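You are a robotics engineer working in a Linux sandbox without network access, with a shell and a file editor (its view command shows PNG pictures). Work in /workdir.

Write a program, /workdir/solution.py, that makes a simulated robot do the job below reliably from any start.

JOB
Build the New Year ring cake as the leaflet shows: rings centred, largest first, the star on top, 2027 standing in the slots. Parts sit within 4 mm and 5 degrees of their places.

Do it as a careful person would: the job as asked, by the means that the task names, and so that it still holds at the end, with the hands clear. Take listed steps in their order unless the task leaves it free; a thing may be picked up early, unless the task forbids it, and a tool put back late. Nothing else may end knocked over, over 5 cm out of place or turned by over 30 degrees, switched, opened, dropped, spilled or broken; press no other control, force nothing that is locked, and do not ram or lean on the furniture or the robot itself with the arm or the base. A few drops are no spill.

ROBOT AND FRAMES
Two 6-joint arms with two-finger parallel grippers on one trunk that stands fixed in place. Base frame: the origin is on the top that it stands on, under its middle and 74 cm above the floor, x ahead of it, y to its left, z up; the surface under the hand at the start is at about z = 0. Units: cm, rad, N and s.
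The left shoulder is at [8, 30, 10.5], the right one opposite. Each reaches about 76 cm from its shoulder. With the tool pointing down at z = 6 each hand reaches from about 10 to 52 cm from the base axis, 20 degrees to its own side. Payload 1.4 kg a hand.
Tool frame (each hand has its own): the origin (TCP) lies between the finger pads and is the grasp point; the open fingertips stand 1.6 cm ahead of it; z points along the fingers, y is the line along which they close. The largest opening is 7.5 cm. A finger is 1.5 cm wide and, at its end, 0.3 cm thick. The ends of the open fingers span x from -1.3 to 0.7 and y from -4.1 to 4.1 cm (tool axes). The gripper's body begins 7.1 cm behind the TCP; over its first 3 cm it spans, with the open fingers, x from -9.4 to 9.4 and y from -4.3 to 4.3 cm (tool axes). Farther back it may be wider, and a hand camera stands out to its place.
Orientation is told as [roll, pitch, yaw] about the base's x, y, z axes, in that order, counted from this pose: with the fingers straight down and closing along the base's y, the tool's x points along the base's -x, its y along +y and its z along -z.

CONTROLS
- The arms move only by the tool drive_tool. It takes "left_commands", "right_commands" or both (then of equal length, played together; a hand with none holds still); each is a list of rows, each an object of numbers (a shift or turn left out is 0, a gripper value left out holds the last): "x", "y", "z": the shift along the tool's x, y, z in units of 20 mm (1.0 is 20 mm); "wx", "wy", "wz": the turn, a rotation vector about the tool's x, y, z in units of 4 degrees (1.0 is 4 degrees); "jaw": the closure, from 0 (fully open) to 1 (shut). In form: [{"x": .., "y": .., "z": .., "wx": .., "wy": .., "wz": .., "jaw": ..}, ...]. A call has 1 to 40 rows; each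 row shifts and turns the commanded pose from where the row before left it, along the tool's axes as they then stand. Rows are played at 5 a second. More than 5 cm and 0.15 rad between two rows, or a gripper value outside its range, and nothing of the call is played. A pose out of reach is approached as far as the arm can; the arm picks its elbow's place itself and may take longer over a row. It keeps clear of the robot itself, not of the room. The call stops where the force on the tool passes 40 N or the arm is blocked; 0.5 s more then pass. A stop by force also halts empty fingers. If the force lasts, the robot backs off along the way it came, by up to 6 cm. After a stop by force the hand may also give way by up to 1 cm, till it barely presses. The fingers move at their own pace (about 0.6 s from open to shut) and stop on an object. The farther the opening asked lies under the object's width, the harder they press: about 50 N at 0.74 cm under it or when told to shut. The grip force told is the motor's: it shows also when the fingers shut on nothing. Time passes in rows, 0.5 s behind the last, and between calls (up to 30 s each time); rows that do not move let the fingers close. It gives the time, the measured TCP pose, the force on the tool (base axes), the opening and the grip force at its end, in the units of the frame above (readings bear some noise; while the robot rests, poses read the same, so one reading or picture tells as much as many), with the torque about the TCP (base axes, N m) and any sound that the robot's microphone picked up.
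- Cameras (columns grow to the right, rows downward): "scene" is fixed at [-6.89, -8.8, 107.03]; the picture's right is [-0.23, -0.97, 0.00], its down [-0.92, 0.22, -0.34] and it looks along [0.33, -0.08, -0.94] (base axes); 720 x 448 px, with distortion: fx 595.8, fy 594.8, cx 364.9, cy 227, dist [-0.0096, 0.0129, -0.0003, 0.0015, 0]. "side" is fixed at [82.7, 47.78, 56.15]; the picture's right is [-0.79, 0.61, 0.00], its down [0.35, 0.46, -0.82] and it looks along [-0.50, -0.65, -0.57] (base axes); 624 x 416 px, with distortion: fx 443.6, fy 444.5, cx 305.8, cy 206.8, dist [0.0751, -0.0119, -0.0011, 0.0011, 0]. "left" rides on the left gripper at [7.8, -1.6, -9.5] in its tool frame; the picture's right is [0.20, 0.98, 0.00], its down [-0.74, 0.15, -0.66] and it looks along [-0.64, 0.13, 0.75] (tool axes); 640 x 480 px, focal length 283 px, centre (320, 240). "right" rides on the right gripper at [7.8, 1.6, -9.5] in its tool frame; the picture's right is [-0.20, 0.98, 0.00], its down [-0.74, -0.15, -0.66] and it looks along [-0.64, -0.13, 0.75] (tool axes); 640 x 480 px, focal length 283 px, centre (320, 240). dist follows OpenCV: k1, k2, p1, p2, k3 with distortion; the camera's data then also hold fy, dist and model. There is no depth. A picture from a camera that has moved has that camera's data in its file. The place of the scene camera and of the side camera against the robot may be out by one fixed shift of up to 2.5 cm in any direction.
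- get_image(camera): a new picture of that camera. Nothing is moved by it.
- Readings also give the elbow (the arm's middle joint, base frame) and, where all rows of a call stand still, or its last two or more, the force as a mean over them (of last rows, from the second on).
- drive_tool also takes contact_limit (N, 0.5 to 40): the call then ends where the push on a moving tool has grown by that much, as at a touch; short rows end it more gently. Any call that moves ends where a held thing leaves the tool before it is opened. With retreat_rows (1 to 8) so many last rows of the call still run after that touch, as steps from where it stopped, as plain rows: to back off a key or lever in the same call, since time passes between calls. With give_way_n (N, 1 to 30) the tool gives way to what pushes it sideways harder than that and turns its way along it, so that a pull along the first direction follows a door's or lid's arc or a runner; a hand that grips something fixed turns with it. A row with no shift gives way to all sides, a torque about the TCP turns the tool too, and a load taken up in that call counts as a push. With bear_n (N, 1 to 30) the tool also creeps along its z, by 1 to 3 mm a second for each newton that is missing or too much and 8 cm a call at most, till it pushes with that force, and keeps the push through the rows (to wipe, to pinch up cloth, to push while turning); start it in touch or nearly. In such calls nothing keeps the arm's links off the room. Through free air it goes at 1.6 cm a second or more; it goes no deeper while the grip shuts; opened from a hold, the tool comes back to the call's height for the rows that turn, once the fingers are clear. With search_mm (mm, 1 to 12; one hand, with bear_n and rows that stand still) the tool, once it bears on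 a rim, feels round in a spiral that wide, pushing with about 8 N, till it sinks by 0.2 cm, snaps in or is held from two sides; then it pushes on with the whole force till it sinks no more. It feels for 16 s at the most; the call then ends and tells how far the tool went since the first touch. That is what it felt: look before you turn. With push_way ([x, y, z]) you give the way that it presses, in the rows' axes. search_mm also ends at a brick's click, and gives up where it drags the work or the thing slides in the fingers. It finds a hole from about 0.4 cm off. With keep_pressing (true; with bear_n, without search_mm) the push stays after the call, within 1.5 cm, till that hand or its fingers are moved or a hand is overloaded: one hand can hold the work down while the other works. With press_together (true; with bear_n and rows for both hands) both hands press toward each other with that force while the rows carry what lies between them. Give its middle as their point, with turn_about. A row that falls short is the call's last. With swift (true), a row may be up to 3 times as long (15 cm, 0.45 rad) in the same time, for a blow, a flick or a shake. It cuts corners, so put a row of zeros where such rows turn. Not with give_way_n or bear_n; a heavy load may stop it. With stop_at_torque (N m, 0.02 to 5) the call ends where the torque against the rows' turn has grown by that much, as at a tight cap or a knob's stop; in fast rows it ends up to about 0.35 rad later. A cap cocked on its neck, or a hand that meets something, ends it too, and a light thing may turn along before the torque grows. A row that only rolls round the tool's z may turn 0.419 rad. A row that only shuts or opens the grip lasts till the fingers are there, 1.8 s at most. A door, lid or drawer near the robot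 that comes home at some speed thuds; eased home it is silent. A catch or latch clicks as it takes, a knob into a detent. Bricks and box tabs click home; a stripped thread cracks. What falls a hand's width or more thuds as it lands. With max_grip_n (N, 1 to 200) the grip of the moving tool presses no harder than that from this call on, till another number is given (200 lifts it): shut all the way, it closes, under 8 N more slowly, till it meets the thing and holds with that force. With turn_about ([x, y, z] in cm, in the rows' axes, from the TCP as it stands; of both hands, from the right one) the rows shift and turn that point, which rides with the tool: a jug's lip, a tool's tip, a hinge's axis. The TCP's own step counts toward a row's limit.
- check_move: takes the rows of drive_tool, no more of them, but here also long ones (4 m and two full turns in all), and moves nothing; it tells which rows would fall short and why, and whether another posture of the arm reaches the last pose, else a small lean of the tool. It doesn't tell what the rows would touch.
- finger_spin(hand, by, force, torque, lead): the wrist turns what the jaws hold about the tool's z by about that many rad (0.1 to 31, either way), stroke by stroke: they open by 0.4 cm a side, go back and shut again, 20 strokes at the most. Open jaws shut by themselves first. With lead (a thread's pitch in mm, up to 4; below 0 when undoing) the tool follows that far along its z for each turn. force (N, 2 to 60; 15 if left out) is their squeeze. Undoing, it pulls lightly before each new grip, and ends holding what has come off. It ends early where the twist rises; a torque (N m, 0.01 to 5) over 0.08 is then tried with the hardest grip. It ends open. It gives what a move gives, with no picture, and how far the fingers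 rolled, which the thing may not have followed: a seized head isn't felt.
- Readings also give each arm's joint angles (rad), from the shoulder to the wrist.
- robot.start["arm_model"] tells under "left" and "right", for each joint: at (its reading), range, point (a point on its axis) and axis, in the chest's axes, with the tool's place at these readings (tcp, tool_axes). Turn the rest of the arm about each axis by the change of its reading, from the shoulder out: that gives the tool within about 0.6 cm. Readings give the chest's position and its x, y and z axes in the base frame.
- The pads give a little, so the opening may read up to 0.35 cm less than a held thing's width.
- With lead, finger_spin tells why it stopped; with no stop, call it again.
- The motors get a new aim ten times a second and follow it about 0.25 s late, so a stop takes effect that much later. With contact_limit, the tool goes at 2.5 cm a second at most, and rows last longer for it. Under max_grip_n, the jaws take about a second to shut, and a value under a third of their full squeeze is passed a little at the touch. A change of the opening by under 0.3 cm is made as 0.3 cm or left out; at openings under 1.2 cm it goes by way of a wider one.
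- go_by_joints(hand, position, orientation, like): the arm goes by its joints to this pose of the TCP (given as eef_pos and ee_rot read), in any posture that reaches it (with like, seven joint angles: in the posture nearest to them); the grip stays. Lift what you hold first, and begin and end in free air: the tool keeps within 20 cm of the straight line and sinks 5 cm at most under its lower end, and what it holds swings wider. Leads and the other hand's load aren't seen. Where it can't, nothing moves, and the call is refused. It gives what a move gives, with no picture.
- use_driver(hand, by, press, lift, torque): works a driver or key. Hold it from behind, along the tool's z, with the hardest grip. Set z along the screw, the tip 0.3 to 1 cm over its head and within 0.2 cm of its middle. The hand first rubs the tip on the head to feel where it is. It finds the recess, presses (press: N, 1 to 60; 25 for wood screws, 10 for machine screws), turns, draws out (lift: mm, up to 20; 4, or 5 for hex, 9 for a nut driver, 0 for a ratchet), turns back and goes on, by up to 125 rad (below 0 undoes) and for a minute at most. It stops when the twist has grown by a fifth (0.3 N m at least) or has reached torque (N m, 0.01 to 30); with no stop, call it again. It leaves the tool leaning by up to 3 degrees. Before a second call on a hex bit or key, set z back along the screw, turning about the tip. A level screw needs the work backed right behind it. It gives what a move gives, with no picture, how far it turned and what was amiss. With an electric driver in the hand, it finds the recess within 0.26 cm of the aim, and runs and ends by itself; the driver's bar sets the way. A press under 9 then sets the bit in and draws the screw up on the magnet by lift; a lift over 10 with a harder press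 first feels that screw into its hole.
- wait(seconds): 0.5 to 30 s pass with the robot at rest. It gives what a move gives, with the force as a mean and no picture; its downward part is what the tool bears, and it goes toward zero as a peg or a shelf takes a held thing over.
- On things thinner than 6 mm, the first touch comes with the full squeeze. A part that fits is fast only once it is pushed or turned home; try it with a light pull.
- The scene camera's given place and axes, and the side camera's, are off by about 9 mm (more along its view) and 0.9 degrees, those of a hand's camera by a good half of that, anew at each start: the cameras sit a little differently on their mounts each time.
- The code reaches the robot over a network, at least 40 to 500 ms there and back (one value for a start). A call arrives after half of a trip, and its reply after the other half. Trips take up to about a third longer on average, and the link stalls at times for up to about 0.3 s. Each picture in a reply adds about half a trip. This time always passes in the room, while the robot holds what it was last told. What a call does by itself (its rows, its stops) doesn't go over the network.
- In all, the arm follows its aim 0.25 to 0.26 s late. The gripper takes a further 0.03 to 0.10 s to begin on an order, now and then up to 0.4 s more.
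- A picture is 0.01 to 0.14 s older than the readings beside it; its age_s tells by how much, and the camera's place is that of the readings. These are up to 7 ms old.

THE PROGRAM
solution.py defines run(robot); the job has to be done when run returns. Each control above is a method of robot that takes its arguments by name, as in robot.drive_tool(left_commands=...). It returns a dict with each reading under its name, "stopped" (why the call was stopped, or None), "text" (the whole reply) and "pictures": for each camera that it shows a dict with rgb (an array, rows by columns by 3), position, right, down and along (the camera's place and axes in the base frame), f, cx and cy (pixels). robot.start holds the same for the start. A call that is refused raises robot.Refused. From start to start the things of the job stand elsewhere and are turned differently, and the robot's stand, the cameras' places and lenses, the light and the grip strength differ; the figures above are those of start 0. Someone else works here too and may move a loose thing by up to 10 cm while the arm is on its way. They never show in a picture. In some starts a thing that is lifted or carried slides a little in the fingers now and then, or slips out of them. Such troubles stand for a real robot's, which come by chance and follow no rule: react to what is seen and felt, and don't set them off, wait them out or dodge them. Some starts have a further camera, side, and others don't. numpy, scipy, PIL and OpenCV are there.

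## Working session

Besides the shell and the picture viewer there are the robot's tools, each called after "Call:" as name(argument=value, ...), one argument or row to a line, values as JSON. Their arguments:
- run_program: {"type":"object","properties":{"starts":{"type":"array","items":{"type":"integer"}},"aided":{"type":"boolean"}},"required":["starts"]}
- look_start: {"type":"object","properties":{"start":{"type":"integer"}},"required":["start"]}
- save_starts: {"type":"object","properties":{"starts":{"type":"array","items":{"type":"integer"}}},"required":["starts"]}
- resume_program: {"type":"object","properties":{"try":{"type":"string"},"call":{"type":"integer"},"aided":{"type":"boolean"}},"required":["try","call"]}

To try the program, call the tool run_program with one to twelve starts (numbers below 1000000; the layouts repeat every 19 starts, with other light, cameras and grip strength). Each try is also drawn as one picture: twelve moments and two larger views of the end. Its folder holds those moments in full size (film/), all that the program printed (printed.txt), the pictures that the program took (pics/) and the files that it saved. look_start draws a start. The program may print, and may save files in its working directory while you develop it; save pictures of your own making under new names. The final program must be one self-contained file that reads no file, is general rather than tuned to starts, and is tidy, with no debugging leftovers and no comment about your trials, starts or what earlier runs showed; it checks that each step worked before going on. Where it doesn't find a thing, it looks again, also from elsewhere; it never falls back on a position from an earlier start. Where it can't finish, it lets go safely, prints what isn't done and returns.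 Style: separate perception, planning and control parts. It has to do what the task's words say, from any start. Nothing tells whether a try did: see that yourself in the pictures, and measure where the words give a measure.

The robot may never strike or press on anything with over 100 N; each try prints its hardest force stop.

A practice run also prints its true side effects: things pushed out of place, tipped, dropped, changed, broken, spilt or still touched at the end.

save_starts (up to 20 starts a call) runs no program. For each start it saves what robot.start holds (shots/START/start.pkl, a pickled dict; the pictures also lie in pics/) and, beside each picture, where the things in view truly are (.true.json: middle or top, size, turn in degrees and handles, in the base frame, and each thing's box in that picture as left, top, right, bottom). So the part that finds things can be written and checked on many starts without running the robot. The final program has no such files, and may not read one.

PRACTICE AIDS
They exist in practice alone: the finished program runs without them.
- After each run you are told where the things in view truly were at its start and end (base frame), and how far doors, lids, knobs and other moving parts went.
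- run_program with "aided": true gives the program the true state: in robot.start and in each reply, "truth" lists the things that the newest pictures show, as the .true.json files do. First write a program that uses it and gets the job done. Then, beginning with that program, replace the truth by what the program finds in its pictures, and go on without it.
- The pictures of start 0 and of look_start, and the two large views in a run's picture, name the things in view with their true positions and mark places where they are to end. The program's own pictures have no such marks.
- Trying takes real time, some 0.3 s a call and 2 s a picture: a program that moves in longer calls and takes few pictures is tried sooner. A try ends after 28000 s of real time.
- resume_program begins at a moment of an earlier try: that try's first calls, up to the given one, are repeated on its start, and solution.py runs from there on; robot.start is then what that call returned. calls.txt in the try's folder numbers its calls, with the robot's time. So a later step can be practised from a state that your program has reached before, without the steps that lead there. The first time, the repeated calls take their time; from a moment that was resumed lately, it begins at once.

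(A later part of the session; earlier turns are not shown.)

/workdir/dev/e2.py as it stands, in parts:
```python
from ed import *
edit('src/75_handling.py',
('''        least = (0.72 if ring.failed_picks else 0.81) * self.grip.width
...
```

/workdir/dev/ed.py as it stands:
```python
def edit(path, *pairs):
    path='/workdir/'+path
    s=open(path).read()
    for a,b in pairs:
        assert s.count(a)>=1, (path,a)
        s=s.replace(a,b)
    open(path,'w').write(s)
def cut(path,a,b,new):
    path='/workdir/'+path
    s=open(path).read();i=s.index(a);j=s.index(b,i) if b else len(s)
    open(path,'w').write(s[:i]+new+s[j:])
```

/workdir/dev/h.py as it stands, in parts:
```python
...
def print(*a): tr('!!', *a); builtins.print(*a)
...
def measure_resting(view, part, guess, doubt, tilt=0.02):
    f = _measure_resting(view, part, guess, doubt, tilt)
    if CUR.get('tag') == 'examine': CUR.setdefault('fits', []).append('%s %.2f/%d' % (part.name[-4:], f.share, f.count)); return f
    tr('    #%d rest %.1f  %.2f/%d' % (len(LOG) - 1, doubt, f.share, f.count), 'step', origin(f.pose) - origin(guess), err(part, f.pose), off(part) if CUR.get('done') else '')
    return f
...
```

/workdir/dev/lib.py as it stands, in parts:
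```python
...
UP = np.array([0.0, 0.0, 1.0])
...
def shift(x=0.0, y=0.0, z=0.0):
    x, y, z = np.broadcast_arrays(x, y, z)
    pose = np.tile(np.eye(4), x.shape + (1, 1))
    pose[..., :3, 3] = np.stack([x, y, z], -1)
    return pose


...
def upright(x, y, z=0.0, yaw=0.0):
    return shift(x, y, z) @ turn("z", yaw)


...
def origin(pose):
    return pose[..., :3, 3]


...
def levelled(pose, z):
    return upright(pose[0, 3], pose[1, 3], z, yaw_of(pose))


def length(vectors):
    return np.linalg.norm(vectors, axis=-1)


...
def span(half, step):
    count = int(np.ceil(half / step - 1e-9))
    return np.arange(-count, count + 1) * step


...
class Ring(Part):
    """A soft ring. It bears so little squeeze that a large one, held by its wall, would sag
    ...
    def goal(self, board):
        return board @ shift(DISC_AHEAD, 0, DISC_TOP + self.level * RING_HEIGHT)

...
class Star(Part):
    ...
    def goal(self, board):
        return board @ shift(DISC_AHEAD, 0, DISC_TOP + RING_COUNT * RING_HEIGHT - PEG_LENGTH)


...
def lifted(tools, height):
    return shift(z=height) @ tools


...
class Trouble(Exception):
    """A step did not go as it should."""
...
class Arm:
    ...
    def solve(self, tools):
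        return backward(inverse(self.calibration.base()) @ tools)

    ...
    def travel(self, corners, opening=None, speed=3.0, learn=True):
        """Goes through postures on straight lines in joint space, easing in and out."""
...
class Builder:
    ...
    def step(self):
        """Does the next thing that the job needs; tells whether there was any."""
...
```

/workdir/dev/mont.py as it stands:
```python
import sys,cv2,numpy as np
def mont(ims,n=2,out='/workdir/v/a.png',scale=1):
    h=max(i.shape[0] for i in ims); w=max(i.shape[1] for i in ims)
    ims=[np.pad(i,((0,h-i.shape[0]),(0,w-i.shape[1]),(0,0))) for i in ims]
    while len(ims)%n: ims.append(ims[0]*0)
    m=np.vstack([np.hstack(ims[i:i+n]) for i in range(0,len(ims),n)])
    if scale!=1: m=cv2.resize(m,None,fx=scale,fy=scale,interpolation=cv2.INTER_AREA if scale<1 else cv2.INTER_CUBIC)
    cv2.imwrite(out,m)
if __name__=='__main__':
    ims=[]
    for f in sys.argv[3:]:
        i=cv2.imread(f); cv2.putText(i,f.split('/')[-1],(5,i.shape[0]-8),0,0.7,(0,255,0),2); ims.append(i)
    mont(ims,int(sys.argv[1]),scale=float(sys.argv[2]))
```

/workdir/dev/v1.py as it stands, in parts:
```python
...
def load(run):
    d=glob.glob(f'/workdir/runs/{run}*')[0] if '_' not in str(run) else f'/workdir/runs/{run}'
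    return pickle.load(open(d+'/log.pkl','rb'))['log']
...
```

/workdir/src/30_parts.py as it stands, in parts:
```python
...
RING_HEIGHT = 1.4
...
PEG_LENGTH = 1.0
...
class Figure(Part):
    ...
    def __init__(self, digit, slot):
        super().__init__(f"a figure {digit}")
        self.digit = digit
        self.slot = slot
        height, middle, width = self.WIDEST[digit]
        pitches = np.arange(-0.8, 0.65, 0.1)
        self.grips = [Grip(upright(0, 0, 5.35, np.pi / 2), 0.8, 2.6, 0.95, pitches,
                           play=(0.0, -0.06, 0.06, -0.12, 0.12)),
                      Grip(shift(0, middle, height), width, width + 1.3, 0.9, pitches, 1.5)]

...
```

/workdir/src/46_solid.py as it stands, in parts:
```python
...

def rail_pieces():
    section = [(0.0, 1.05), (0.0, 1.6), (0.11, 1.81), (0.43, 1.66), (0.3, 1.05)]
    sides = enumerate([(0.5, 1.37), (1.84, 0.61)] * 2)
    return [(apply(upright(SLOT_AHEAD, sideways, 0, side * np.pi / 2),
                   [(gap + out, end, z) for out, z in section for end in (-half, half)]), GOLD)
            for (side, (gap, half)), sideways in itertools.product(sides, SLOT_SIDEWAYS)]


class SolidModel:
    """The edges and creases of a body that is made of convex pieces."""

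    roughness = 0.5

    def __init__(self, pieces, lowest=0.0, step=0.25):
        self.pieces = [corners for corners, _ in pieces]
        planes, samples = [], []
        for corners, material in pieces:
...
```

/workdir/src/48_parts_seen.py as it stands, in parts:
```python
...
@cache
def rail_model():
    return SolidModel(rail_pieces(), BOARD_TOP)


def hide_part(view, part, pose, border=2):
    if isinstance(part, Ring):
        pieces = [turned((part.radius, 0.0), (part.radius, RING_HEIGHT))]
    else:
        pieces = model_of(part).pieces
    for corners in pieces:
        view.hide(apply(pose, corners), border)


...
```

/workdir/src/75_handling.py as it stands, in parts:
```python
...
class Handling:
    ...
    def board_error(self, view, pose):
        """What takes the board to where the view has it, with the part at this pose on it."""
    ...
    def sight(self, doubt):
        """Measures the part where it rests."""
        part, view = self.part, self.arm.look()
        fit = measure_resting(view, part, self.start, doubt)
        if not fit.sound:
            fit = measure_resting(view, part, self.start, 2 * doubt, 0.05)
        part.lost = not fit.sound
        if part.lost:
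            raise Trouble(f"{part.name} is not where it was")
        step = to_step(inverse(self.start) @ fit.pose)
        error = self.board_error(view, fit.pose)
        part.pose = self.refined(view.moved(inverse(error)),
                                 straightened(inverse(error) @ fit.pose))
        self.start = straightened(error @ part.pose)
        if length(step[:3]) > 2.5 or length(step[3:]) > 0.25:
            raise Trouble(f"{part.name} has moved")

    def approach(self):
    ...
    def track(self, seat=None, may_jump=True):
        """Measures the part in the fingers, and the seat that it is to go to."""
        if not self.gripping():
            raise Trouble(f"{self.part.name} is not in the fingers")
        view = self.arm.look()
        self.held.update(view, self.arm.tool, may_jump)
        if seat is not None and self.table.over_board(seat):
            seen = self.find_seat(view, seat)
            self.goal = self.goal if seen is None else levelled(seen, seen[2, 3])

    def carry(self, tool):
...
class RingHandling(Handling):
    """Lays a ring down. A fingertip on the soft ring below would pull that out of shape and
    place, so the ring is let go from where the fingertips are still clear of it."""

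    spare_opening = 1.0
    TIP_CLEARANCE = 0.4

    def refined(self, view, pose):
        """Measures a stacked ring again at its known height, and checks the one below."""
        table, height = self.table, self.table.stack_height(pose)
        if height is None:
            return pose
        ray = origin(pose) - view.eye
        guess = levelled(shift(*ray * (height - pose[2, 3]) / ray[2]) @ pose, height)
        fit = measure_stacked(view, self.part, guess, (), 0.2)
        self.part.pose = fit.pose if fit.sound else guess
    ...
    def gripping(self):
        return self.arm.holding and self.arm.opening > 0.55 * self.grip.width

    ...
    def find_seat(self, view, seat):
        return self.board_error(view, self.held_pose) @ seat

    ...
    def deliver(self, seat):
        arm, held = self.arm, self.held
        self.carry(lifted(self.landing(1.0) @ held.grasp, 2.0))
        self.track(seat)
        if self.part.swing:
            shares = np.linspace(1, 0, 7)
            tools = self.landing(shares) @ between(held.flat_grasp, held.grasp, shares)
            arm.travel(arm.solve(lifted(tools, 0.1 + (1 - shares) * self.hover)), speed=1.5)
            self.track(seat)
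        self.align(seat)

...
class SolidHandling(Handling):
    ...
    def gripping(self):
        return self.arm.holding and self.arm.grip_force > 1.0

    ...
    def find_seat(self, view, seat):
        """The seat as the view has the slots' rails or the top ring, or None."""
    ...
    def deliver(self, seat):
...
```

```bash
cd /workdir; cut -c1-190 runs/042_start9/trace.txt | head -30; grep -H MOVED runs/0[23]*/trace.txt | python3 -c "
import sys,re,numpy as np
for l in sys.stdin:
    m=re.findall(r'\[([^\]]*)\]',l)
    a,b=[np.array(eval(x)) for x in m[:2]]
    if np.linalg.norm(a-b)>3: print(l.strip()[:170])
"
```

```text
 532 -- state 0 call 254
 532 the 11.2 cm ring right cost 1.2 width 1.5 pitch -0.2 [ 34.5  -61.77   0.4 ] -> [ 45.74 -21.98   6.8 ]
 536     #0 rest 1.5  0.90/176 step [-0.66 -0.47  0.13] err [-1.01 -0.39  0.13] T1/0 
 540     #1 rest 0.4  0.92/172 step [0.02 0.12 0.06] err [-0.99 -0.27  0.19] T1/0 
 546     lowered to -0.20 [-2.2  1.6  0.3]
 550     #2 held 0.91 1.43/3 [-0.01  0.01  0.15  0.01  0.03  0.03  0.92] err [-0.5  -0.26  0.08] T1/0 
 557     #3 held 0.94 1.40/1 [-0.02  0.01 -0.02 -0.   -0.02  0.03  0.92] err [-0.34 -0.27  0.37] T51/52 
 563     #4 held 0.84 1.40/2 [-0.    0.    0.04  0.   -0.03  0.01  0.91] err [0.08 0.34 0.07] T51/52 OFF [-2.   -2.67] z-0.4 T52 Y76
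 563         seat [ 0.03  0.08 -0.  ] board 1.00/69
 566    swing #5 [45.3, -21.2, 6.1] 0 [43.4, -24.0, 10.8] 52 [ 3.  -2.1  1.6]
 568    swing #6 [45.3, -21.2, 6.1] 0 [43.7, -23.7, 10.2] 43 [-5.1 -0.4 -2.6]
 571    swing #7 [45.3, -21.2, 6.1] 0 [44.0, -23.3, 9.8] 34 [-4.8 -0.8 -2.7]
 574    swing #8 [45.3, -21.2, 6.1] 0 [44.3, -22.8, 9.4] 27 [-4.7 -1.8 -2. ]
 576    swing #9 [45.3, -21.2, 6.1] 0 [44.5, -22.5, 8.9] 18 [-5.9 -2.6 -2.3]
 579    swing #10 [45.3, -21.2, 6.1] 0 [44.8, -22.3, 8.3] 10 [-6.7 -2.6 -2. ]
 582    swing #11 [45.3, -21.2, 6.1] 0 [45.1, -22.0, 7.6] 2 [2.6 0.  0.5]
 587 Traceback (most recent call last):
  File "solution.py", line 2804, in run
    try: _run(robot)
         ~~~~^^^^^^^
  File "solution.py", line 2645, in run
    builder.build()
    ~~~~~~~~~~~~~^^
  File "solution.py", line 2562, in build
    while self.step():
          ~~~~~~~~~^^
  File "solution.py", line 2714, in g
    try: r = f(self, *a, **k)
             ~^^^^^^^^^^^^^^^
  File "solution.py", line 2580, in step
runs/026_start7/trace.txt:2007    ** MOVED almond ring5.2 [40.9, -20.4, 14.5] -70.0 -> [28.1, -14.5, 1.5] 72.0 tilt 158
runs/031_start113/trace.txt: 406    ** MOVED almond ring12.4 [45.8, -20.8, 6.1] -48.0 -> [53.5, -35.9, 1.7] 175.0 tilt 3
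```

```bash
cd /workdir; awk '$1>=365 && $1<=420' runs/031_start113/trace.txt | cut -c1-190; grep -n "class RingHandling" -A95 runs/031_start113/solution.py | sed -n 30,100p
```

```text
 368     #60 rest 0.5  0.88/188 step [-0.06  0.09 -0.14] err [0.04 0.14 0.12] T0/0 OFF [0.  0.1] z0.0 T0 Y42
 368         judged [ 0.05  0.1  -0.17] board 0.86/74
 368 the 11.2 cm ring right cost 0.9 width 1.5 pitch -0.1 [ 34.76 -58.99   0.4 ] -> [ 47.24 -20.12   6.8 ]
 373     #61 rest 1.5  0.92/190 step [-0.01 -0.23  0.13] err [-0.22 -0.19  0.13] T0/0 
 377     #62 rest 0.4  0.93/174 step [0.07 0.23 0.02] err [-0.15  0.04  0.15] T0/0 
 381     lowered to -0.24 [ 0.8 -1.8  3.2]
 384     #63 held 0.91 1.29/3 [ 0.13 -0.02  0.11  0.01 -0.    0.02  0.92] err [-0.33 -0.34 -0.09] T0/1 
 390     #64 held 0.90 1.16/4 [ 0.02 -0.    0.09 -0.03  0.05  0.    0.85] err [-0.51 -0.47  0.61] T54/53 
 397     #65 held 0.84 1.16/4 [ 0.    0.01 -0.03 -0.02  0.05  0.02  0.84] err [ 0.18 -0.41  0.62] T50/51 OFF [-2.4  2.9] z-1.0 T51 Y63
 397         seat [0. 0. 0.] board 0.87/20
 402     #66 held 0.86 1.16/5 [ 0.01  0.   -0.06 -0.    0.    0.01  0.84] err [ 0.5  -0.64 -0.06] T0/0 OFF [-1.2  1.4] z0.0 T0 Y56
 402         seat [-0.07 -0.11  0.12] board 1.00/54
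 406    ** MOVED almond ring13.6 [45.6, -20.5, 4.7] -118.0 -> [45.7, -20.9, 4.7] -119.0 tilt 0
 406    ** MOVED almond ring12.4 [45.8, -20.8, 6.1] -48.0 -> [53.5, -35.9, 1.7] 175.0 tilt 3
 408     #67 held 0.71 1.16/4 [ 0.02  0.03  0.1  -0.05 -0.02  0.02  0.84] err [ 0.47 -0.69  0.07] T2/3 OFF [-0.1  0. ] z-0.3 T3 Y57
 408         seat [-0.01 -0.02  0.25] board 0.74/42
 411     #68 held 0.72 1.16/4 [ 0.03  0.03  0.11 -0.05 -0.02  0.02  0.84] err [ 0.49 -0.65  0.02] T2/3 OFF [-0.2  0. ] z-0.4 T3 Y57
 411         seat [ 0.01 -0.04  0.24] board 0.74/43
 414     #69 held 0.74 1.16/5 [ 0.03  0.02  0.12 -0.05 -0.02  0.02  0.84] err [ 0.46 -0.64  0.07] T2/3 OFF [-0.1  0. ] z-0.6 T3 Y57
 414         seat [-0.05 -0.03  0.24] board 0.72/41
 414     lowered to -0.05 [-3.1 -0.5 -3.7]
 418     #70 rest 0.5  0.50/70 step [-0.38 -1.8   0.1 ] err [-0.71 -1.56  2.04] T0/7 OFF [ 0.2 -0.3] z-2.4 T7 Y58
 418 !! the 11.2 cm ring is not where it was
 418 look_at [ 47.1  -20.17   7.04] 0
2088-    def find_seat(self, view, seat):
2089-        return self.board_error(view, self.held_pose) @ seat
2090-
2091-    def landing(self, shares):
2092-        """The ring's poses as it is swung down, with its far side on the wall below."""
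2093-        ring, squash = self.part, self.held.squash
2094-        on_ring = ring.swing and self.goal[2, 3] > DISC_TOP + RING_HEIGHT / 2
2095-        beyond = ring.middle + 0.2 - ring.far_side(squash) if on_ring else 0.0
2096-        return self.goal @ shift(y=beyond) @ ring.swung(shares, squash)
2097-
2098-    def deliver(self, seat):
2099-        arm, held = self.arm, self.held
2100-        self.carry(lifted(self.landing(1.0) @ held.grasp, 2.0))
2101-        self.track(seat)
2102-        if self.part.swing:
2103-            shares = np.linspace(1, 0, 7)
2104-            tools = self.landing(shares) @ between(held.flat_grasp, held.grasp, shares)
2105-            arm.travel(arm.solve(lifted(tools, 0.1)), speed=1.5)
2106-            self.track(seat)
2107-        self.align(seat)
2108-
2109-    def align(self, seat):
2110-        """Brings the ring over its place, barely lifted, and lets it down there."""
2111-        def tool(height):
2112-            return lifted(self.goal @ held.flat_grasp, height)
2113-
2114-        arm, held, height = self.arm, self.held, 0.1 if self.part.swing else 0.3
2115-        arm.line(tool(height), learn=False)
2116-        for _ in range(3):
2117-            arm.settle(tool(height), 0.08, 3)
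2118-            self.track(seat, may_jump=False)
2119-            if length((origin(tool(height)) - origin(arm.tool))[:2]) < 0.1:
2120-                break
2121-        arm.lower(tool(-0.15))
2122-
2123-
2124-class SolidHandling(Handling):
2125-    """Stands the star or a figure in its seat, or the star on a tray."""
2126-
2127-    spare_opening = 1.5
2128-    PROBES = [(0, 0), (0, 0), (0.16, 0), (-0.16, 0), (0, 0.22), (0, -0.22), (0.3, 0), (-0.3, 0)]
2129-
2130-    def close(self):
2131-        self.arm.grip(self.grip.width - 0.4, self.part.squeeze)
2132-
2133-    def gripping(self):
2134-        return self.arm.holding and self.arm.grip_force > 1.0
2135-
2136-    def pick_up(self):
2137-        self.arm.line(lifted(self.arm.tool, self.part.lift))
2138-
2139-    def find_seat(self, view, seat):
2140-        """The seat as the view has the slots' rails or the top ring, or None."""
2141-        table, part = self.table, self.part
2142-        error = self.board_error(view, self.held_pose)
2143-        if isinstance(part, Figure):
2144-            spread = np.array([0.3, 0.3, 0.1, 0.005, 0.005, 0.01])
2145-            fit = fit_outline(view, rail_model(), around(error @ table.board), spread, (6, 4, 3, 2))
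2146-            seen = fit.pose @ inverse(table.board) @ seat
2147-        else:
2148-            fit = measure_resting(view, table.rings[-1], error @ table.rings[-1].pose, 0.2, 0.005)
2149-            seen = shift(*origin(fit.pose) + (RING_HEIGHT - PEG_LENGTH) * UP - origin(seat)) @ seat
2150-        return seen if fit.share > 0.5 and fit.count > 25 else None
2151-
2152-    def deliver(self, seat):
2153-        def tool(height):
2154-            return lifted(self.goal @ shift(*probe) @ self.held.grasp, height)
```

```bash
cd /workdir/dev; cat > m1.py <<'E'
from v1 import *
R=[Ring(k) for k in range(10)]
for d in sorted(glob.glob('/workdir/runs/0[34]*')):
    try: L=pickle.load(open(d+'/log.pkl','rb'))['log']
    except Exception: continue
    out=[]
    for i,e in enumerate(L):
        if 'after' not in e or e['part'] is None or not 0<e['part']<6: continue
        r=R[e['part']];t=e['truth'].get('almond ring%.1f'%(2*r.radius))
        if not t or t['tilt']<25: continue
        B=e['truth']['slate cake board'];g=origin(r.goal(upright(*B['centre'][:2],0,np.radians(B['yaw']+90))))
        c=np.array(t['centre'])-g
        if length(c[:2])>7: continue
        T=np.radians(t['tilt']);a=r.middle*e['after'][6]
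        out.append('%.1f: r%+.1f z%.1f |'%(2*r.radius,length(c[:2])+a*np.cos(T)-r.middle-.6,c[2]-a*np.sin(T)-.72-2))
    if out: print(d[14:],*out)
E
python3 m1.py
```

```text
031_start7 14.8: r-0.2 z-1.4 | 13.6: r+0.8 z-0.9 | 12.4: r+0.8 z-0.5 | 11.2: r+0.8 z-0.5 | 10.0: r+0.7 z-0.3 |
031_start9 14.8: r+1.0 z-0.9 | 13.6: r+0.6 z-1.0 | 12.4: r+0.3 z-0.6 | 11.2: r+0.3 z-0.6 | 10.0: r+1.0 z-0.3 |
037_start110 14.8: r+1.1 z-1.0 | 13.6: r+0.7 z-0.9 | 12.4: r+0.9 z-0.7 | 11.2: r+0.7 z-0.6 | 10.0: r+0.4 z-0.2 |
037_start113 14.8: r-0.4 z-1.9 | 13.6: r+0.7 z-1.2 | 12.4: r+1.0 z-1.0 | 11.2: r+0.8 z-1.0 | 10.0: r+0.7 z-0.5 |
037_start9 14.8: r+0.7 z-1.1 | 13.6: r+0.4 z-0.8 | 12.4: r+0.8 z-0.1 | 11.2: r+0.6 z-0.0 | 10.0: r+0.7 z-0.3 |
041_start110 14.8: r+1.5 z-0.8 | 13.6: r+1.0 z-0.5 | 12.4: r+1.0 z-0.6 | 11.2: r+0.9 z-0.1 | 10.0: r+0.4 z-0.4 |
041_start9 14.8: r+0.8 z-0.4 | 13.6: r+1.1 z-1.0 | 12.4: r+0.6 z-0.2 | 11.2: r+0.5 z-0.6 |
042_start9 11.2: r+0.6 z-0.4 |
```

```bash
cd /workdir; for f in runs/0[2-4]*/trace.txt; do grep -nE "left the tool|not in the fingers" $f | grep '!!' | head -5 | while IFS=: read n rest; do p=$(head -$n $f | grep -E " cost " | tail -1 | cut -c1-120); echo "$(basename $(dirname $f)) | $p | $(echo $rest | cut -c1-75)"; done; done | cut -c1-230 | head -50; ls runs | tr '\n' ' '
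```

```text
025_start3 |   95 the 14.8 cm ring right cost 2.6 width 1.5 pitch -0.3 [ 46.2 -58.1   0.4] -> [ 44.  -21.    2.6] | 112 !! the right arm was stopped: stopped in row 1 (right hand): the held t
026_start1 |  110 the 14.8 cm ring right cost 2.8 width 1.5 pitch -0.3 [ 44.8 -60.    0.4] -> [ 42.9  -20.93   2.6 ] | 140 !! the right arm was stopped: stopped in row 7 (right hand): the held t
026_start2 |  560 the 7.6 cm ring right cost 2.4 width 1.5 pitch -0.4 [ 49.9 -35.    0.4] -> [39.    3.76 11.  ] | 592 !! the right arm was stopped: stopped in row 10 (right hand): the held 
026_start2 |  732 the 6.4 cm ring left cost 1.1 width 6.4 pitch -0.3 [38.09  4.52 12.36] -> [39.    3.76 12.4 ] | 762 !! the 6.4 cm ring is not in the fingers
026_start2 |  774 the 6.4 cm ring left cost 1.1 width 6.4 pitch -0.3 [38.5  4.1 12.3] -> [39.    3.76 12.4 ] | 814 !! the 6.4 cm ring is not in the fingers
026_start7 |  105 the 14.8 cm ring right cost 4.8 width 1.5 pitch -0.6 [ 55.5 -54.5   0.4] -> [ 44.4  -20.54   2.6 ] | 141 !! the right arm was stopped: stopped in row 6 (right hand): the held t
026_start9 |  117 the 14.8 cm ring right cost 3.1 width 1.5 pitch -0.4 [ 52.7 -56.5   0.4] -> [ 45.4  -21.33   2.6 ] | 146 !! the right arm was stopped: stopped in row 11 (right hand): the held 
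026_start9 |  659 the 7.6 cm ring right cost 1.8 width 1.5 pitch -0.3 [ 52.7 -56.5   0.4] -> [ 45.4  -21.33  11.  ] | 684 !! the right arm was stopped: stopped in row 5 (right hand): the held t
026_start9 |  936 a figure 0 right cost 1.4 width 0.8 pitch 0.1 [ 19.3 -30.8   0.8] -> [ 32.8  -18.16   1.2 ] | 957 !! the right arm was stopped: stopped in row 8 (right hand): the held t
031_start9 |  116 the 16.0 cm ring right cost 2.3 width 1.5 pitch -0.3 [29.71 12.55  0.4 ] -> [ 45.74 -21.98   1.2 ] | 163 !! the right arm was stopped: stopped in row 8 (right hand): the held t
041_start110 |  906 a figure 0 right cost 1.0 width 0.8 pitch 0.1 [ 18.12 -33.43   0.75] -> [ 25.87 -23.01   1.2 ] | 920 !! Trouble: a figure 0 is not in the fingers
041_start110 |  920 a figure 0 right cost 1.9 width 0.8 pitch -0.1 [ 17.99 -32.45   0.81] -> [ 25.87 -23.01   1.2 ] | 934 !! Trouble: a figure 0 is not in the fingers
041_start110 |  934 a figure 0 right cost 2.7 width 0.8 pitch 0.3 [ 17.8  -31.29   0.72] -> [ 25.87 -23.01   1.2 ] | 949 !! Trouble: a figure 0 is not in the fingers
041_start110 |  949 a figure 0 right cost 3.0 width 0.8 pitch -0.0 [ 17.97 -32.9    0.81] -> [ 25.87 -23.01   1.2 ] | 962 !! Trouble: a figure 0 is not in the fingers
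041_start110 |  977 a figure 0 right cost 4.0 width 0.8 pitch 0.4 [ 17.63 -30.97   0.89] -> [ 25.87 -23.01   1.2 ] | 992 !! Trouble: a figure 0 is not in the fingers
041_start9 |  281 the 14.8 cm ring right cost 3.4 width 1.5 pitch -0.5 [ 52.9  -57.79   0.59] -> [ 45.74 -21.98   2.6 ] | 314 !! Trouble: the right arm was stopped: stopped in row 11 (right hand): 
041_start9 |  530 the 11.2 cm ring right cost 1.2 width 1.5 pitch -0.2 [ 34.5  -61.77   0.4 ] -> [ 45.74 -21.98   6.8 ] | 572 !! Trouble: the right arm was stopped: stopped in row 1 (right hand): t
002_start2 003_start0 004_start11 004_start2 004_start3 005_start16 006_start4 007_start16 007_start5 008_start16 009_start0 009_start17 009_start5 009_start8 010_start5 010_start8 011_start5 011_start8 012_start5 013_start5 014_start5 015_start8 016_start8 017_start8 018_start5 018_start8 019_start17 019_start8 020_start14 021_start14 022_start14 023_start16 023_start5 024_start0 025_start1 025_start3 025_start6 026_start1 026_start2 026_start7 026_start9 027_start1 027_start3 027_start9 028_start2 029_start11 029_start15 029_start8 030_start12 030_start15 031_start110 031_start113 031_start7 031_start9 032_start113 033_start113 034_start113 035_start9 036_start9 037_start110 037_start113 037_start9 038_start9 039_start3 039_start9 040_start9 041_start110 041_start9 042_start9 
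```

```bash
cd /workdir; awk '$1>=690 && $1<=925' runs/041_start110/trace.txt | cut -c1-175 | grep -vE "held|seat|lowered" | head -60; cd dev; python3 - <<'E'
from v1 import *
L=load('041_start110')
for i,e in enumerate(L):
    if 860<e.get('time',0)<925: print(i,e['tag'],e['side'],e['time'],origin(e['cam']))
E
```

```text
 690     #128 rest 1.5  0.62/64 step [ 0.12 -1.44  0.1 ] err [ 0.14 -1.35 -0.16] T0/0 
 697     #129 rest 0.4  0.64/135 step [ 0.28  0.43 -0.34] err [ 0.39 -0.86 -0.5 ] T1/0 
 707    ** MOVED chocolate figure zero [16.5, -34.9, 3.7] -87.0 -> [16.4, -35.1, 3.6] -78.0 tilt 25
 707    ** MOVED two0 [15.9, -22.8, 3.7] -87.0 -> [16.2, -22.8, 3.6] -78.0 tilt 25
 713    ** MOVED chocolate figure zero [16.3, -35.0, 3.6] -78.0 -> [15.2, -35.2, 1.4] -78.0 tilt 110
 713    ** MOVED two0 [16.2, -22.7, 3.6] -78.0 -> [17.3, -22.5, 1.4] -79.0 tilt 110
 802 -- state 14 call 525
 802 look_at [ 27.84 -25.54   5.  ] 0
 820 look_at [ 38.59 -25.65   8.2 ] 1
 825     #157 rest 0.6  0.82/27 step [ 0.23 -0.01  0.06] err [ 0.27  0.04 -0.12] T0/0 OFF [ 0.1 -0.1] z-0.1 T0 Y0
 825     #157 rest 0.6  0.88/159 step [ 0.04 -0.01 -0.02] err [ 0.09  0.04 -0.19] T0/0 OFF [ 0.1 -0.1] z-0.1 T0 Y0
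 825     #157 rest 0.6  0.80/28 step [ 0.12 -0.09  0.15] err [ 0.11  0.15 -0.03] T3/0 OFF [ 0.1 -0.1] z-0.1 T0 Y0
 825     #157 rest 0.6  0.88/159 step [ 0.04 -0.01 -0.03] err [ 0.1   0.04 -0.2 ] T0/0 OFF [ 0.1 -0.1] z-0.1 T0 Y0
 825     #157 rest 0.6  0.70/118 step [0.19 0.84 0.32] err [ 0.21  0.12 -0.38] T1/0 OFF [-0.35  0.68] z0.7 T0 Y-8
 825     #157 rest 0.6  0.80/41 step [-0.01  0.76  0.03] err [-0.05  0.04 -0.67] T0/0 OFF [-0.35  0.68] z0.7 T0 Y-8
 825     #157 rest 0.6  0.73/124 step [0.01 0.69 0.61] err [-0.   -0.03 -0.09] T0/0 OFF [-0.35  0.68] z0.7 T0 Y-8
 825     #157 rest 0.6  0.69/50 step [-0.01  0.76  0.78] err [-0.03 -0.05  0.08] T1/0 OFF [-0.35  0.68] z0.7 T0 Y-8
 825     #157 rest 0.6  0.87/118 step [ 0.06 -0.02 -0.18] err [ 0.   -0.08 -0.14] T0/0 OFF [ 0.05 -0.08] z0.0 T0 Y0
 825     #157 rest 0.6  0.24/5 step [1.23 0.03 0.  ] err [ 1.24 -0.05  0.04] T0/0 OFF [ 0.05 -0.08] z0.0 T0 Y0
 825     #157 rest 0.6  0.88/120 step [ 0.14 -0.09 -0.31] err [ 0.1  -0.15 -0.27] T0/0 OFF [ 0.05 -0.08] z0.0 T0 Y0
 825     #157 rest 0.6  0.30/12 step [ 0.45 -0.72  0.58] err [ 0.85 -1.26  0.55] T12/0 OFF [ 0.05 -0.08] z0.0 T0 Y0
 825 look_at [ 27.84 -25.54   5.  ] 2
 838     #158 rest 0.6  0.82/27 step [ 0.23 -0.01  0.06] err [ 0.27  0.04 -0.12] T0/0 OFF [ 0.1 -0.1] z-0.1 T0 Y0
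 838     #158 rest 0.6  0.88/159 step [ 0.04 -0.01 -0.02] err [ 0.09  0.04 -0.19] T0/0 OFF [ 0.1 -0.1] z-0.1 T0 Y0
 838     #158 rest 0.6  0.90/9 step [ 0.43 -1.43  0.13] err [ 0.49 -1.37 -0.05] T0/0 OFF [ 0.1 -0.1] z-0.1 T0 Y0
 838     #158 rest 0.6  0.80/28 step [ 0.12 -0.09  0.15] err [ 0.11  0.15 -0.03] T3/0 OFF [ 0.1 -0.1] z-0.1 T0 Y0
 838     #158 rest 0.6  0.88/159 step [ 0.04 -0.01 -0.03] err [ 0.1   0.04 -0.2 ] T0/0 OFF [ 0.1 -0.1] z-0.1 T0 Y0
 838     #158 rest 0.6  0.31/18 step [-0.12 -1.69 -0.51] err [-0.3  -2.6  -0.83] T16/0 OFF [ 0.1 -0.1] z-0.1 T0 Y0
 838     #158 rest 0.6  0.70/118 step [0.19 0.84 0.32] err [ 0.21  0.12 -0.38] T1/0 OFF [-0.35  0.68] z0.7 T0 Y-8
 838     #158 rest 0.6  0.80/41 step [-0.01  0.76  0.03] err [-0.05  0.04 -0.67] T0/0 OFF [-0.35  0.68] z0.7 T0 Y-8
 838     #158 rest 0.6  0.67/54 step [0.34 1.23 0.18] err [ 0.3   0.5  -0.52] T0/0 OFF [-0.35  0.68] z0.7 T0 Y-8
 838     #158 rest 0.6  0.73/124 step [0.01 0.69 0.61] err [-0.   -0.03 -0.09] T0/0 OFF [-0.35  0.68] z0.7 T0 Y-8
 838     #158 rest 0.6  0.69/50 step [-0.01  0.76  0.78] err [-0.03 -0.05  0.08] T1/0 OFF [-0.35  0.68] z0.7 T0 Y-8
 838     #158 rest 0.6  0.72/58 step [-0.03  0.64  0.71] err [-0.12 -0.1   0.01] T1/0 OFF [-0.35  0.68] z0.7 T0 Y-8
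 838     #158 rest 0.6  0.87/118 step [ 0.06 -0.02 -0.18] err [ 0.   -0.08 -0.14] T0/0 OFF [ 0.05 -0.08] z0.0 T0 Y0
 838     #158 rest 0.6  0.24/5 step [1.23 0.03 0.  ] err [ 1.24 -0.05  0.04] T0/0 OFF [ 0.05 -0.08] z0.0 T0 Y0
 838     #158 rest 0.6  0.80/68 step [-0.09  0.04 -0.08] err [-0.12 -0.04 -0.04] T0/0 OFF [ 0.05 -0.08] z0.0 T0 Y0
 838     #158 rest 0.6  0.88/120 step [ 0.14 -0.09 -0.31] err [ 0.1  -0.15 -0.27] T0/0 OFF [ 0.05 -0.08] z0.0 T0 Y0
 838     #158 rest 0.6  0.30/12 step [ 0.45 -0.72  0.58] err [ 0.85 -1.26  0.55] T12/0 OFF [ 0.05 -0.08] z0.0 T0 Y0
 838     #158 rest 0.6  0.82/70 step [-0.02  0.02 -0.1 ] err [-0.08 -0.05 -0.06] T0/0 OFF [ 0.05 -0.08] z0.0 T0 Y0
 838 look_at [ 38.59 -25.65   8.2 ] 3
 850     #159 rest 0.6  0.82/27 step [ 0.23 -0.01  0.06] err [ 0.27  0.04 -0.12] T0/0 OFF [ 0.1 -0.1] z-0.1 T0 Y0
 850     #159 rest 0.6  0.88/159 step [ 0.04 -0.01 -0.02] err [ 0.09  0.04 -0.19] T0/0 OFF [ 0.1 -0.1] z-0.1 T0 Y0
 850     #159 rest 0.6  0.90/9 step [ 0.43 -1.43  0.13] err [ 0.49 -1.37 -0.05] T0/0 OFF [ 0.1 -0.1] z-0.1 T0 Y0
 850     #159 rest 0.6  0.74/136 step [ 0.09  0.18 -0.09] err [ 0.12  0.21 -0.27] T0/0 OFF [ 0.1 -0.1] z-0.1 T0 Y0
 850     #159 rest 0.6  0.80/28 step [ 0.12 -0.09  0.15] err [ 0.11  0.15 -0.03] T3/0 OFF [ 0.1 -0.1] z-0.1 T0 Y0
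 850     #159 rest 0.6  0.88/159 step [ 0.04 -0.01 -0.03] err [ 0.1   0.04 -0.2 ] T0/0 OFF [ 0.1 -0.1] z-0.1 T0 Y0
 850     #159 rest 0.6  0.31/18 step [-0.12 -1.69 -0.51] err [-0.3  -2.6  -0.83] T16/0 OFF [ 0.1 -0.1] z-0.1 T0 Y0
 850     #159 rest 0.6  0.74/137 step [ 0.13  0.22 -0.12] err [ 0.15  0.24 -0.29] T0/0 OFF [ 0.1 -0.1] z-0.1 T0 Y0
 850     #159 rest 0.6  0.70/118 step [0.19 0.84 0.32] err [ 0.21  0.12 -0.38] T1/0 OFF [-0.35  0.68] z0.7 T0 Y-8
 850     #159 rest 0.6  0.80/41 step [-0.01  0.76  0.03] err [-0.05  0.04 -0.67] T0/0 OFF [-0.35  0.68] z0.7 T0 Y-8
 850     #159 rest 0.6  0.67/54 step [0.34 1.23 0.18] err [ 0.3   0.5  -0.52] T0/0 OFF [-0.35  0.68] z0.7 T0 Y-8
 850     #159 rest 0.6  0.42/43 step [-0.15 -1.06 -0.03] err [-0.14 -1.8  -0.73] T0/0 OFF [-0.35  0.68] z0.7 T0 Y-8
 850     #159 rest 0.6  0.73/124 step [0.01 0.69 0.61] err [-0.   -0.03 -0.09] T0/0 OFF [-0.35  0.68] z0.7 T0 Y-8
 850     #159 rest 0.6  0.69/50 step [-0.01  0.76  0.78] err [-0.03 -0.05  0.08] T1/0 OFF [-0.35  0.68] z0.7 T0 Y-8
 850     #159 rest 0.6  0.72/58 step [-0.03  0.64  0.71] err [-0.12 -0.1   0.01] T1/0 OFF [-0.35  0.68] z0.7 T0 Y-8
 850     #159 rest 0.6  0.41/48 step [ 0.08 -0.69  0.1 ] err [-0.06 -1.57 -0.61] T3/0 OFF [-0.35  0.68] z0.7 T0 Y-8
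 850     #159 rest 0.6  0.87/118 step [ 0.06 -0.02 -0.18] err [ 0.   -0.08 -0.14] T0/0 OFF [ 0.05 -0.08] z0.0 T0 Y0
 850     #159 rest 0.6  0.24/5 step [1.23 0.03 0.  ] err [ 1.24 -0.05  0.04] T0/0 OFF [ 0.05 -0.08] z0.0 T0 Y0
 850     #159 rest 0.6  0.80/68 step [-0.09  0.04 -0.08] err [-0.12 -0.04 -0.04] T0/0 OFF [ 0.05 -0.08] z0.0 T0 Y0
160 sight right 865.8 [ 23.85 -24.3   23.16]
161 sight right 868.2 [ 23.86 -24.33  18.12]
162 track right 872.9 [ 23.71 -24.41  16.34]
163 track right 875.0 [ 23.7  -24.44  18.04]
164 track right 877.2 [ 25.01 -25.73  18.41]
165 track right 882.5 [ 25.03 -25.59  16.91]
166 track right 886.2 [ 25.14 -25.43  16.87]
167 track right 889.9 [ 25.09 -25.45  16.76]
168 track right 893.5 [ 25.06 -25.33  15.57]
169 sight right 897.6 [ 24.99 -25.39  22.26]
170 sight right 905.5 [ 16.37 -30.45  21.57]
171 sight right 908.0 [ 16.3  -27.8   22.96]
172 sight right 910.5 [ 17.72 -26.85  18.04]
173 sight right 921.5 [ 17.17 -23.85  21.69]
```

```bash
cd /workdir; awk '$1>=897 && $1<=921' runs/041_start110/trace.txt | cut -c1-175; cd dev; python3 v1.py 041_start110 128 157 170 171
```

```text
 898     #169 rest 0.5  0.90/123 step [-0.16 -0.1   0.  ] err [-0.07  0.06 -0.1 ] T0/0 OFF [-0.05 -0.02] z0.0 T0 Y0
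 898         judged [ 0.04 -0.03 -0.2 ] board 1.00/91
 898 -- state 16 call 568
 898 a figure 0 right cost 2.2 width 0.8 pitch 0.3 [ 15.63 -34.18   0.48] -> [ 25.87 -23.01   1.2 ]
 906     #170 rest 1.5  0.48/82 step [-0.36  2.53 -0.06] err [0.67 2.99 1.92] T2/110 
 906     #170 rest 3.0  0.90/198 step [2.5  0.75 0.27] err [3.21 1.15 2.24] T4/110 
 906 !! Trouble: a figure 0 has moved
 906 -- state 17 call 570
 906 a figure 0 right cost 1.0 width 0.8 pitch 0.1 [ 18.12 -33.43   0.75] -> [ 25.87 -23.01   1.2 ]
 908     #171 rest 1.5  0.86/202 step [-0.03  0.24  0.04] err [3.24 1.4  2.28] T2/110 
 910     #172 rest 0.4  0.86/201 step [-0.1   0.74  0.02] err [3.35 2.19 2.31] T1/110 
 914     lowered to -0.01 [-1.6 -1.4  1.8]
 920 !! Trouble: a figure 0 is not in the fingers
 920 -- state 18 call 580
 920 a figure 0 right cost 1.9 width 0.8 pitch -0.1 [ 17.99 -32.45   0.81] -> [ 25.87 -23.01   1.2 ]
```

View /workdir/v/a.png

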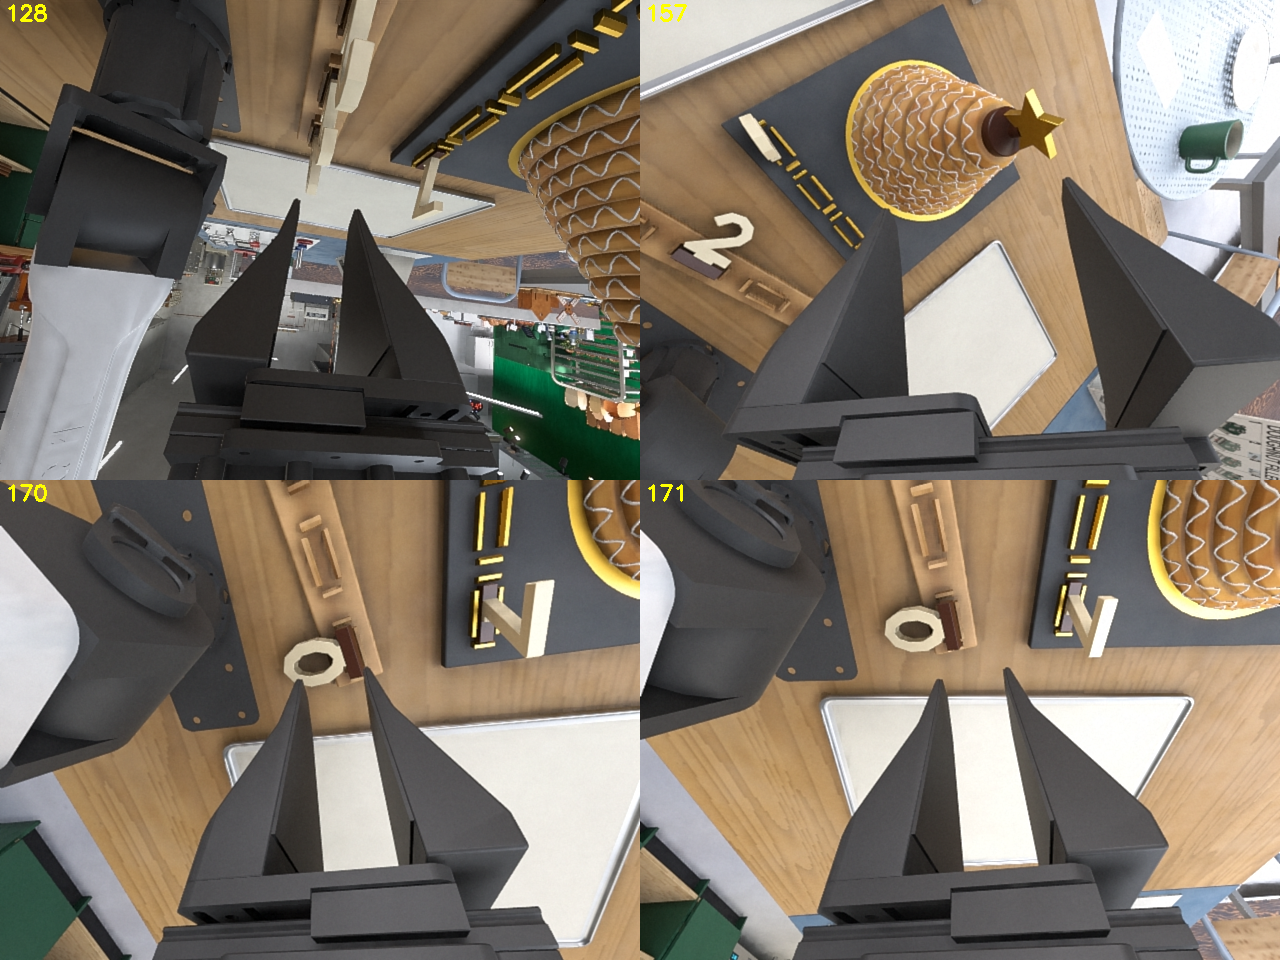

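```bash
cd /workdir; cat dev/ed.py; cat > /tmp/e1.py <<'E'
import sys; sys.path.insert(0,'/workdir/dev')
from ed import *
edit('src/75_handling.py',
("""            arm.travel(arm.solve(lifted(tools, 0.1 + (1 - shares) * self.hover)), speed=1.5)
""","""            heights = 0.1 + shares * self.SWING_CLEARANCE + (1 - shares) * self.hover
            arm.travel(arm.solve(lifted(tools, heights)), speed=1.5)
"""),
("""    TIP_CLEARANCE = 0.4
""","""    TIP_CLEARANCE = 0.4
    SWING_CLEARANCE = 1.1
"""),
("""        if length(step[:3]) > 2.5 or length(step[3:]) > 0.25:
            raise Trouble(f"{part.name} has moved")
""","""        part.lost = length(step[:3]) > 2.5 or length(step[3:]) > 0.25
        if part.lost:
            raise Trouble(f"{part.name} has moved")
"""),
("""        if not self.gripping():
            raise Trouble(f"{self.part.name} is not in the fingers")
""","""        if not self.gripping():
            self.part.lost = True
            raise Trouble(f"{self.part.name} is not in the fingers")
"""))
cut('src/75_handling.py','''    def find_seat(self, view, seat):
        """The seat as the view has the slots''','''    def deliver(self, seat):
        def tool(height):''','''    def find_seat(self, view, seat):
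        """The seat as the view has the board, or the top ring if that takes the part."""
        top = self.table.rings[-1]
        error = self.board_error(view, self.held_pose)
        if seat[2, 3] > top.pose[2, 3]:
            fit = measure_resting(view, top, error @ top.pose, 0.2, 0.005)
            if fit.share > 0.5 and fit.count > 25:
                return shift(*origin(fit.pose) + (RING_HEIGHT - PEG_LENGTH) * UP - origin(seat)) @ seat
        return error @ seat

''')
edit('src/75_handling.py',
("""            seen = self.find_seat(view, seat)
            self.goal = self.goal if seen is None else levelled(seen, seen[2, 3])
""","""            seen = self.find_seat(view, seat)
            self.goal = levelled(seen, seen[2, 3])
"""))
cut('src/46_solid.py','def rail_pieces():','class SolidModel:','')
cut('src/48_parts_seen.py','@cache\ndef rail_model','def hide_part','')
edit('src/30_parts.py',("play=(0.0, -0.06, 0.06, -0.12, 0.12))","play=span(0.3, 0.06))"))
E
python3 /tmp/e1.py; dev/build.sh dev/h.py; grep -n "def find_seat" -A14 src/75_handling.py | tail -18; grep -h "seat" runs/041_start110/trace.txt | tail -42 | cut -c1-80 | awk '{printf "%s | ", $0} NR%2==0 {print ""}' | tr -s ' '
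```

```text
def edit(path, *pairs):
    path='/workdir/'+path
    s=open(path).read()
    for a,b in pairs:
        assert s.count(a)>=1, (path,a)
        s=s.replace(a,b)
    open(path,'w').write(s)
def cut(path,a,b,new):
    path='/workdir/'+path
    s=open(path).read();i=s.index(a);j=s.index(b,i) if b else len(s)
    open(path,'w').write(s[:i]+new+s[j:])
225-        return max(self.TIP_CLEARANCE - fingertip_height(self.held.flat_grasp, self.arm.opening),
226-                   0.1 if self.part.swing else 0.2)
--
270:    def find_seat(self, view, seat):
271-        """The seat as the view has the board, or the top ring if that takes the part."""
272-        top = self.table.rings[-1]
273-        error = self.board_error(view, self.held_pose)
274-        if seat[2, 3] > top.pose[2, 3]:
275-            fit = measure_resting(view, top, error @ top.pose, 0.2, 0.005)
276-            if fit.share > 0.5 and fit.count > 25:
277-                return shift(*origin(fit.pose) + (RING_HEIGHT - PEG_LENGTH) * UP - origin(seat)) @ seat
278-        return error @ seat
279-
280-    def deliver(self, seat):
281-        def tool(height):
282-            return lifted(self.goal @ shift(*probe) @ self.held.grasp, height)
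283-
284-        arm, hover, probe, rim = self.arm, self.part.seat_depth + 0.35, (0, 0), -np.inf
 412 seat [ 0.03 -0.02 0.03] board 1.00/60 | 444 seat [ 0.07 -0.05 0.07] board 0.98/48 | 
 448 seat [-0.01 0.01 -0. ] board 1.00/45 | 454 seat [ 0.01 -0.09 0.04] board 1.00/44 | 
 457 seat [ 0.04 -0.02 0.01] board 1.00/42 | 482 seat [ 0.03 -0.02 -0.03] board 0.95/73 | 
 487 seat [-0.02 -0.03 -0. ] board 0.99/71 | 514 seat [-0.02 0. -0.02] board 1.00/78 | 
 519 seat [ 0. -0.02 -0.01] board 0.96/72 | 543 seat [ 0.04 -0.04 0.02] board 1.00/63 | 
 546 seat [ 0.01 -0.06 0.01] board 0.98/58 | 570 seat [ 0.01 -0.01 -0.02] board 1.00/68 | 
 576 seat [ 0.02 -0.16 0. ] board 1.00/64 | 579 seat [ 0.01 -0.03 -0.01] board 1.00/60 | 
 582 seat [-0.01 -0.02 0.01] board 1.00/62 | 609 seat [ 0.09 -0.2 -0.17] board 0.96/43 | 
 614 seat [ 0.09 -0.17 -0.19] board 1.00/47 | 618 seat [ 0.08 -0.17 -0.17] board 1.00/46 | 
 622 seat [ 0.06 -0.08 -0.16] board 1.00/45 | 656 seat None board 0.99/117 | 
 661 seat None board 1.00/112 | 713 seat None board 0.74/100 | 
 718 seat None board 0.77/103 | 726 seat None board 0.81/109 | 
 733 seat None board 0.76/102 | 737 seat None board 0.73/85 | 
 744 seat None board 0.79/86 | 747 seat None board 0.75/81 | 
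 751 seat None board 0.75/82 | 758 seat None board 0.71/77 | 
 762 seat None board 0.73/80 | 769 seat None board 0.78/83 | 
 776 seat None board 0.72/79 | 780 seat None board 0.72/79 | 
 784 seat None board 0.70/77 | 791 seat None board 0.75/81 | 
 795 seat None board 0.76/82 | 802 !! Trouble: a figure 2 does not go into its seat | 
 877 seat [-0.03 0.05 -0.14] board 1.00/85 | 882 seat None board 1.00/83 | 
 886 seat None board 1.00/81 | 890 seat [ 0.03 0.19 -0.11] board 1.00/83 | 
```

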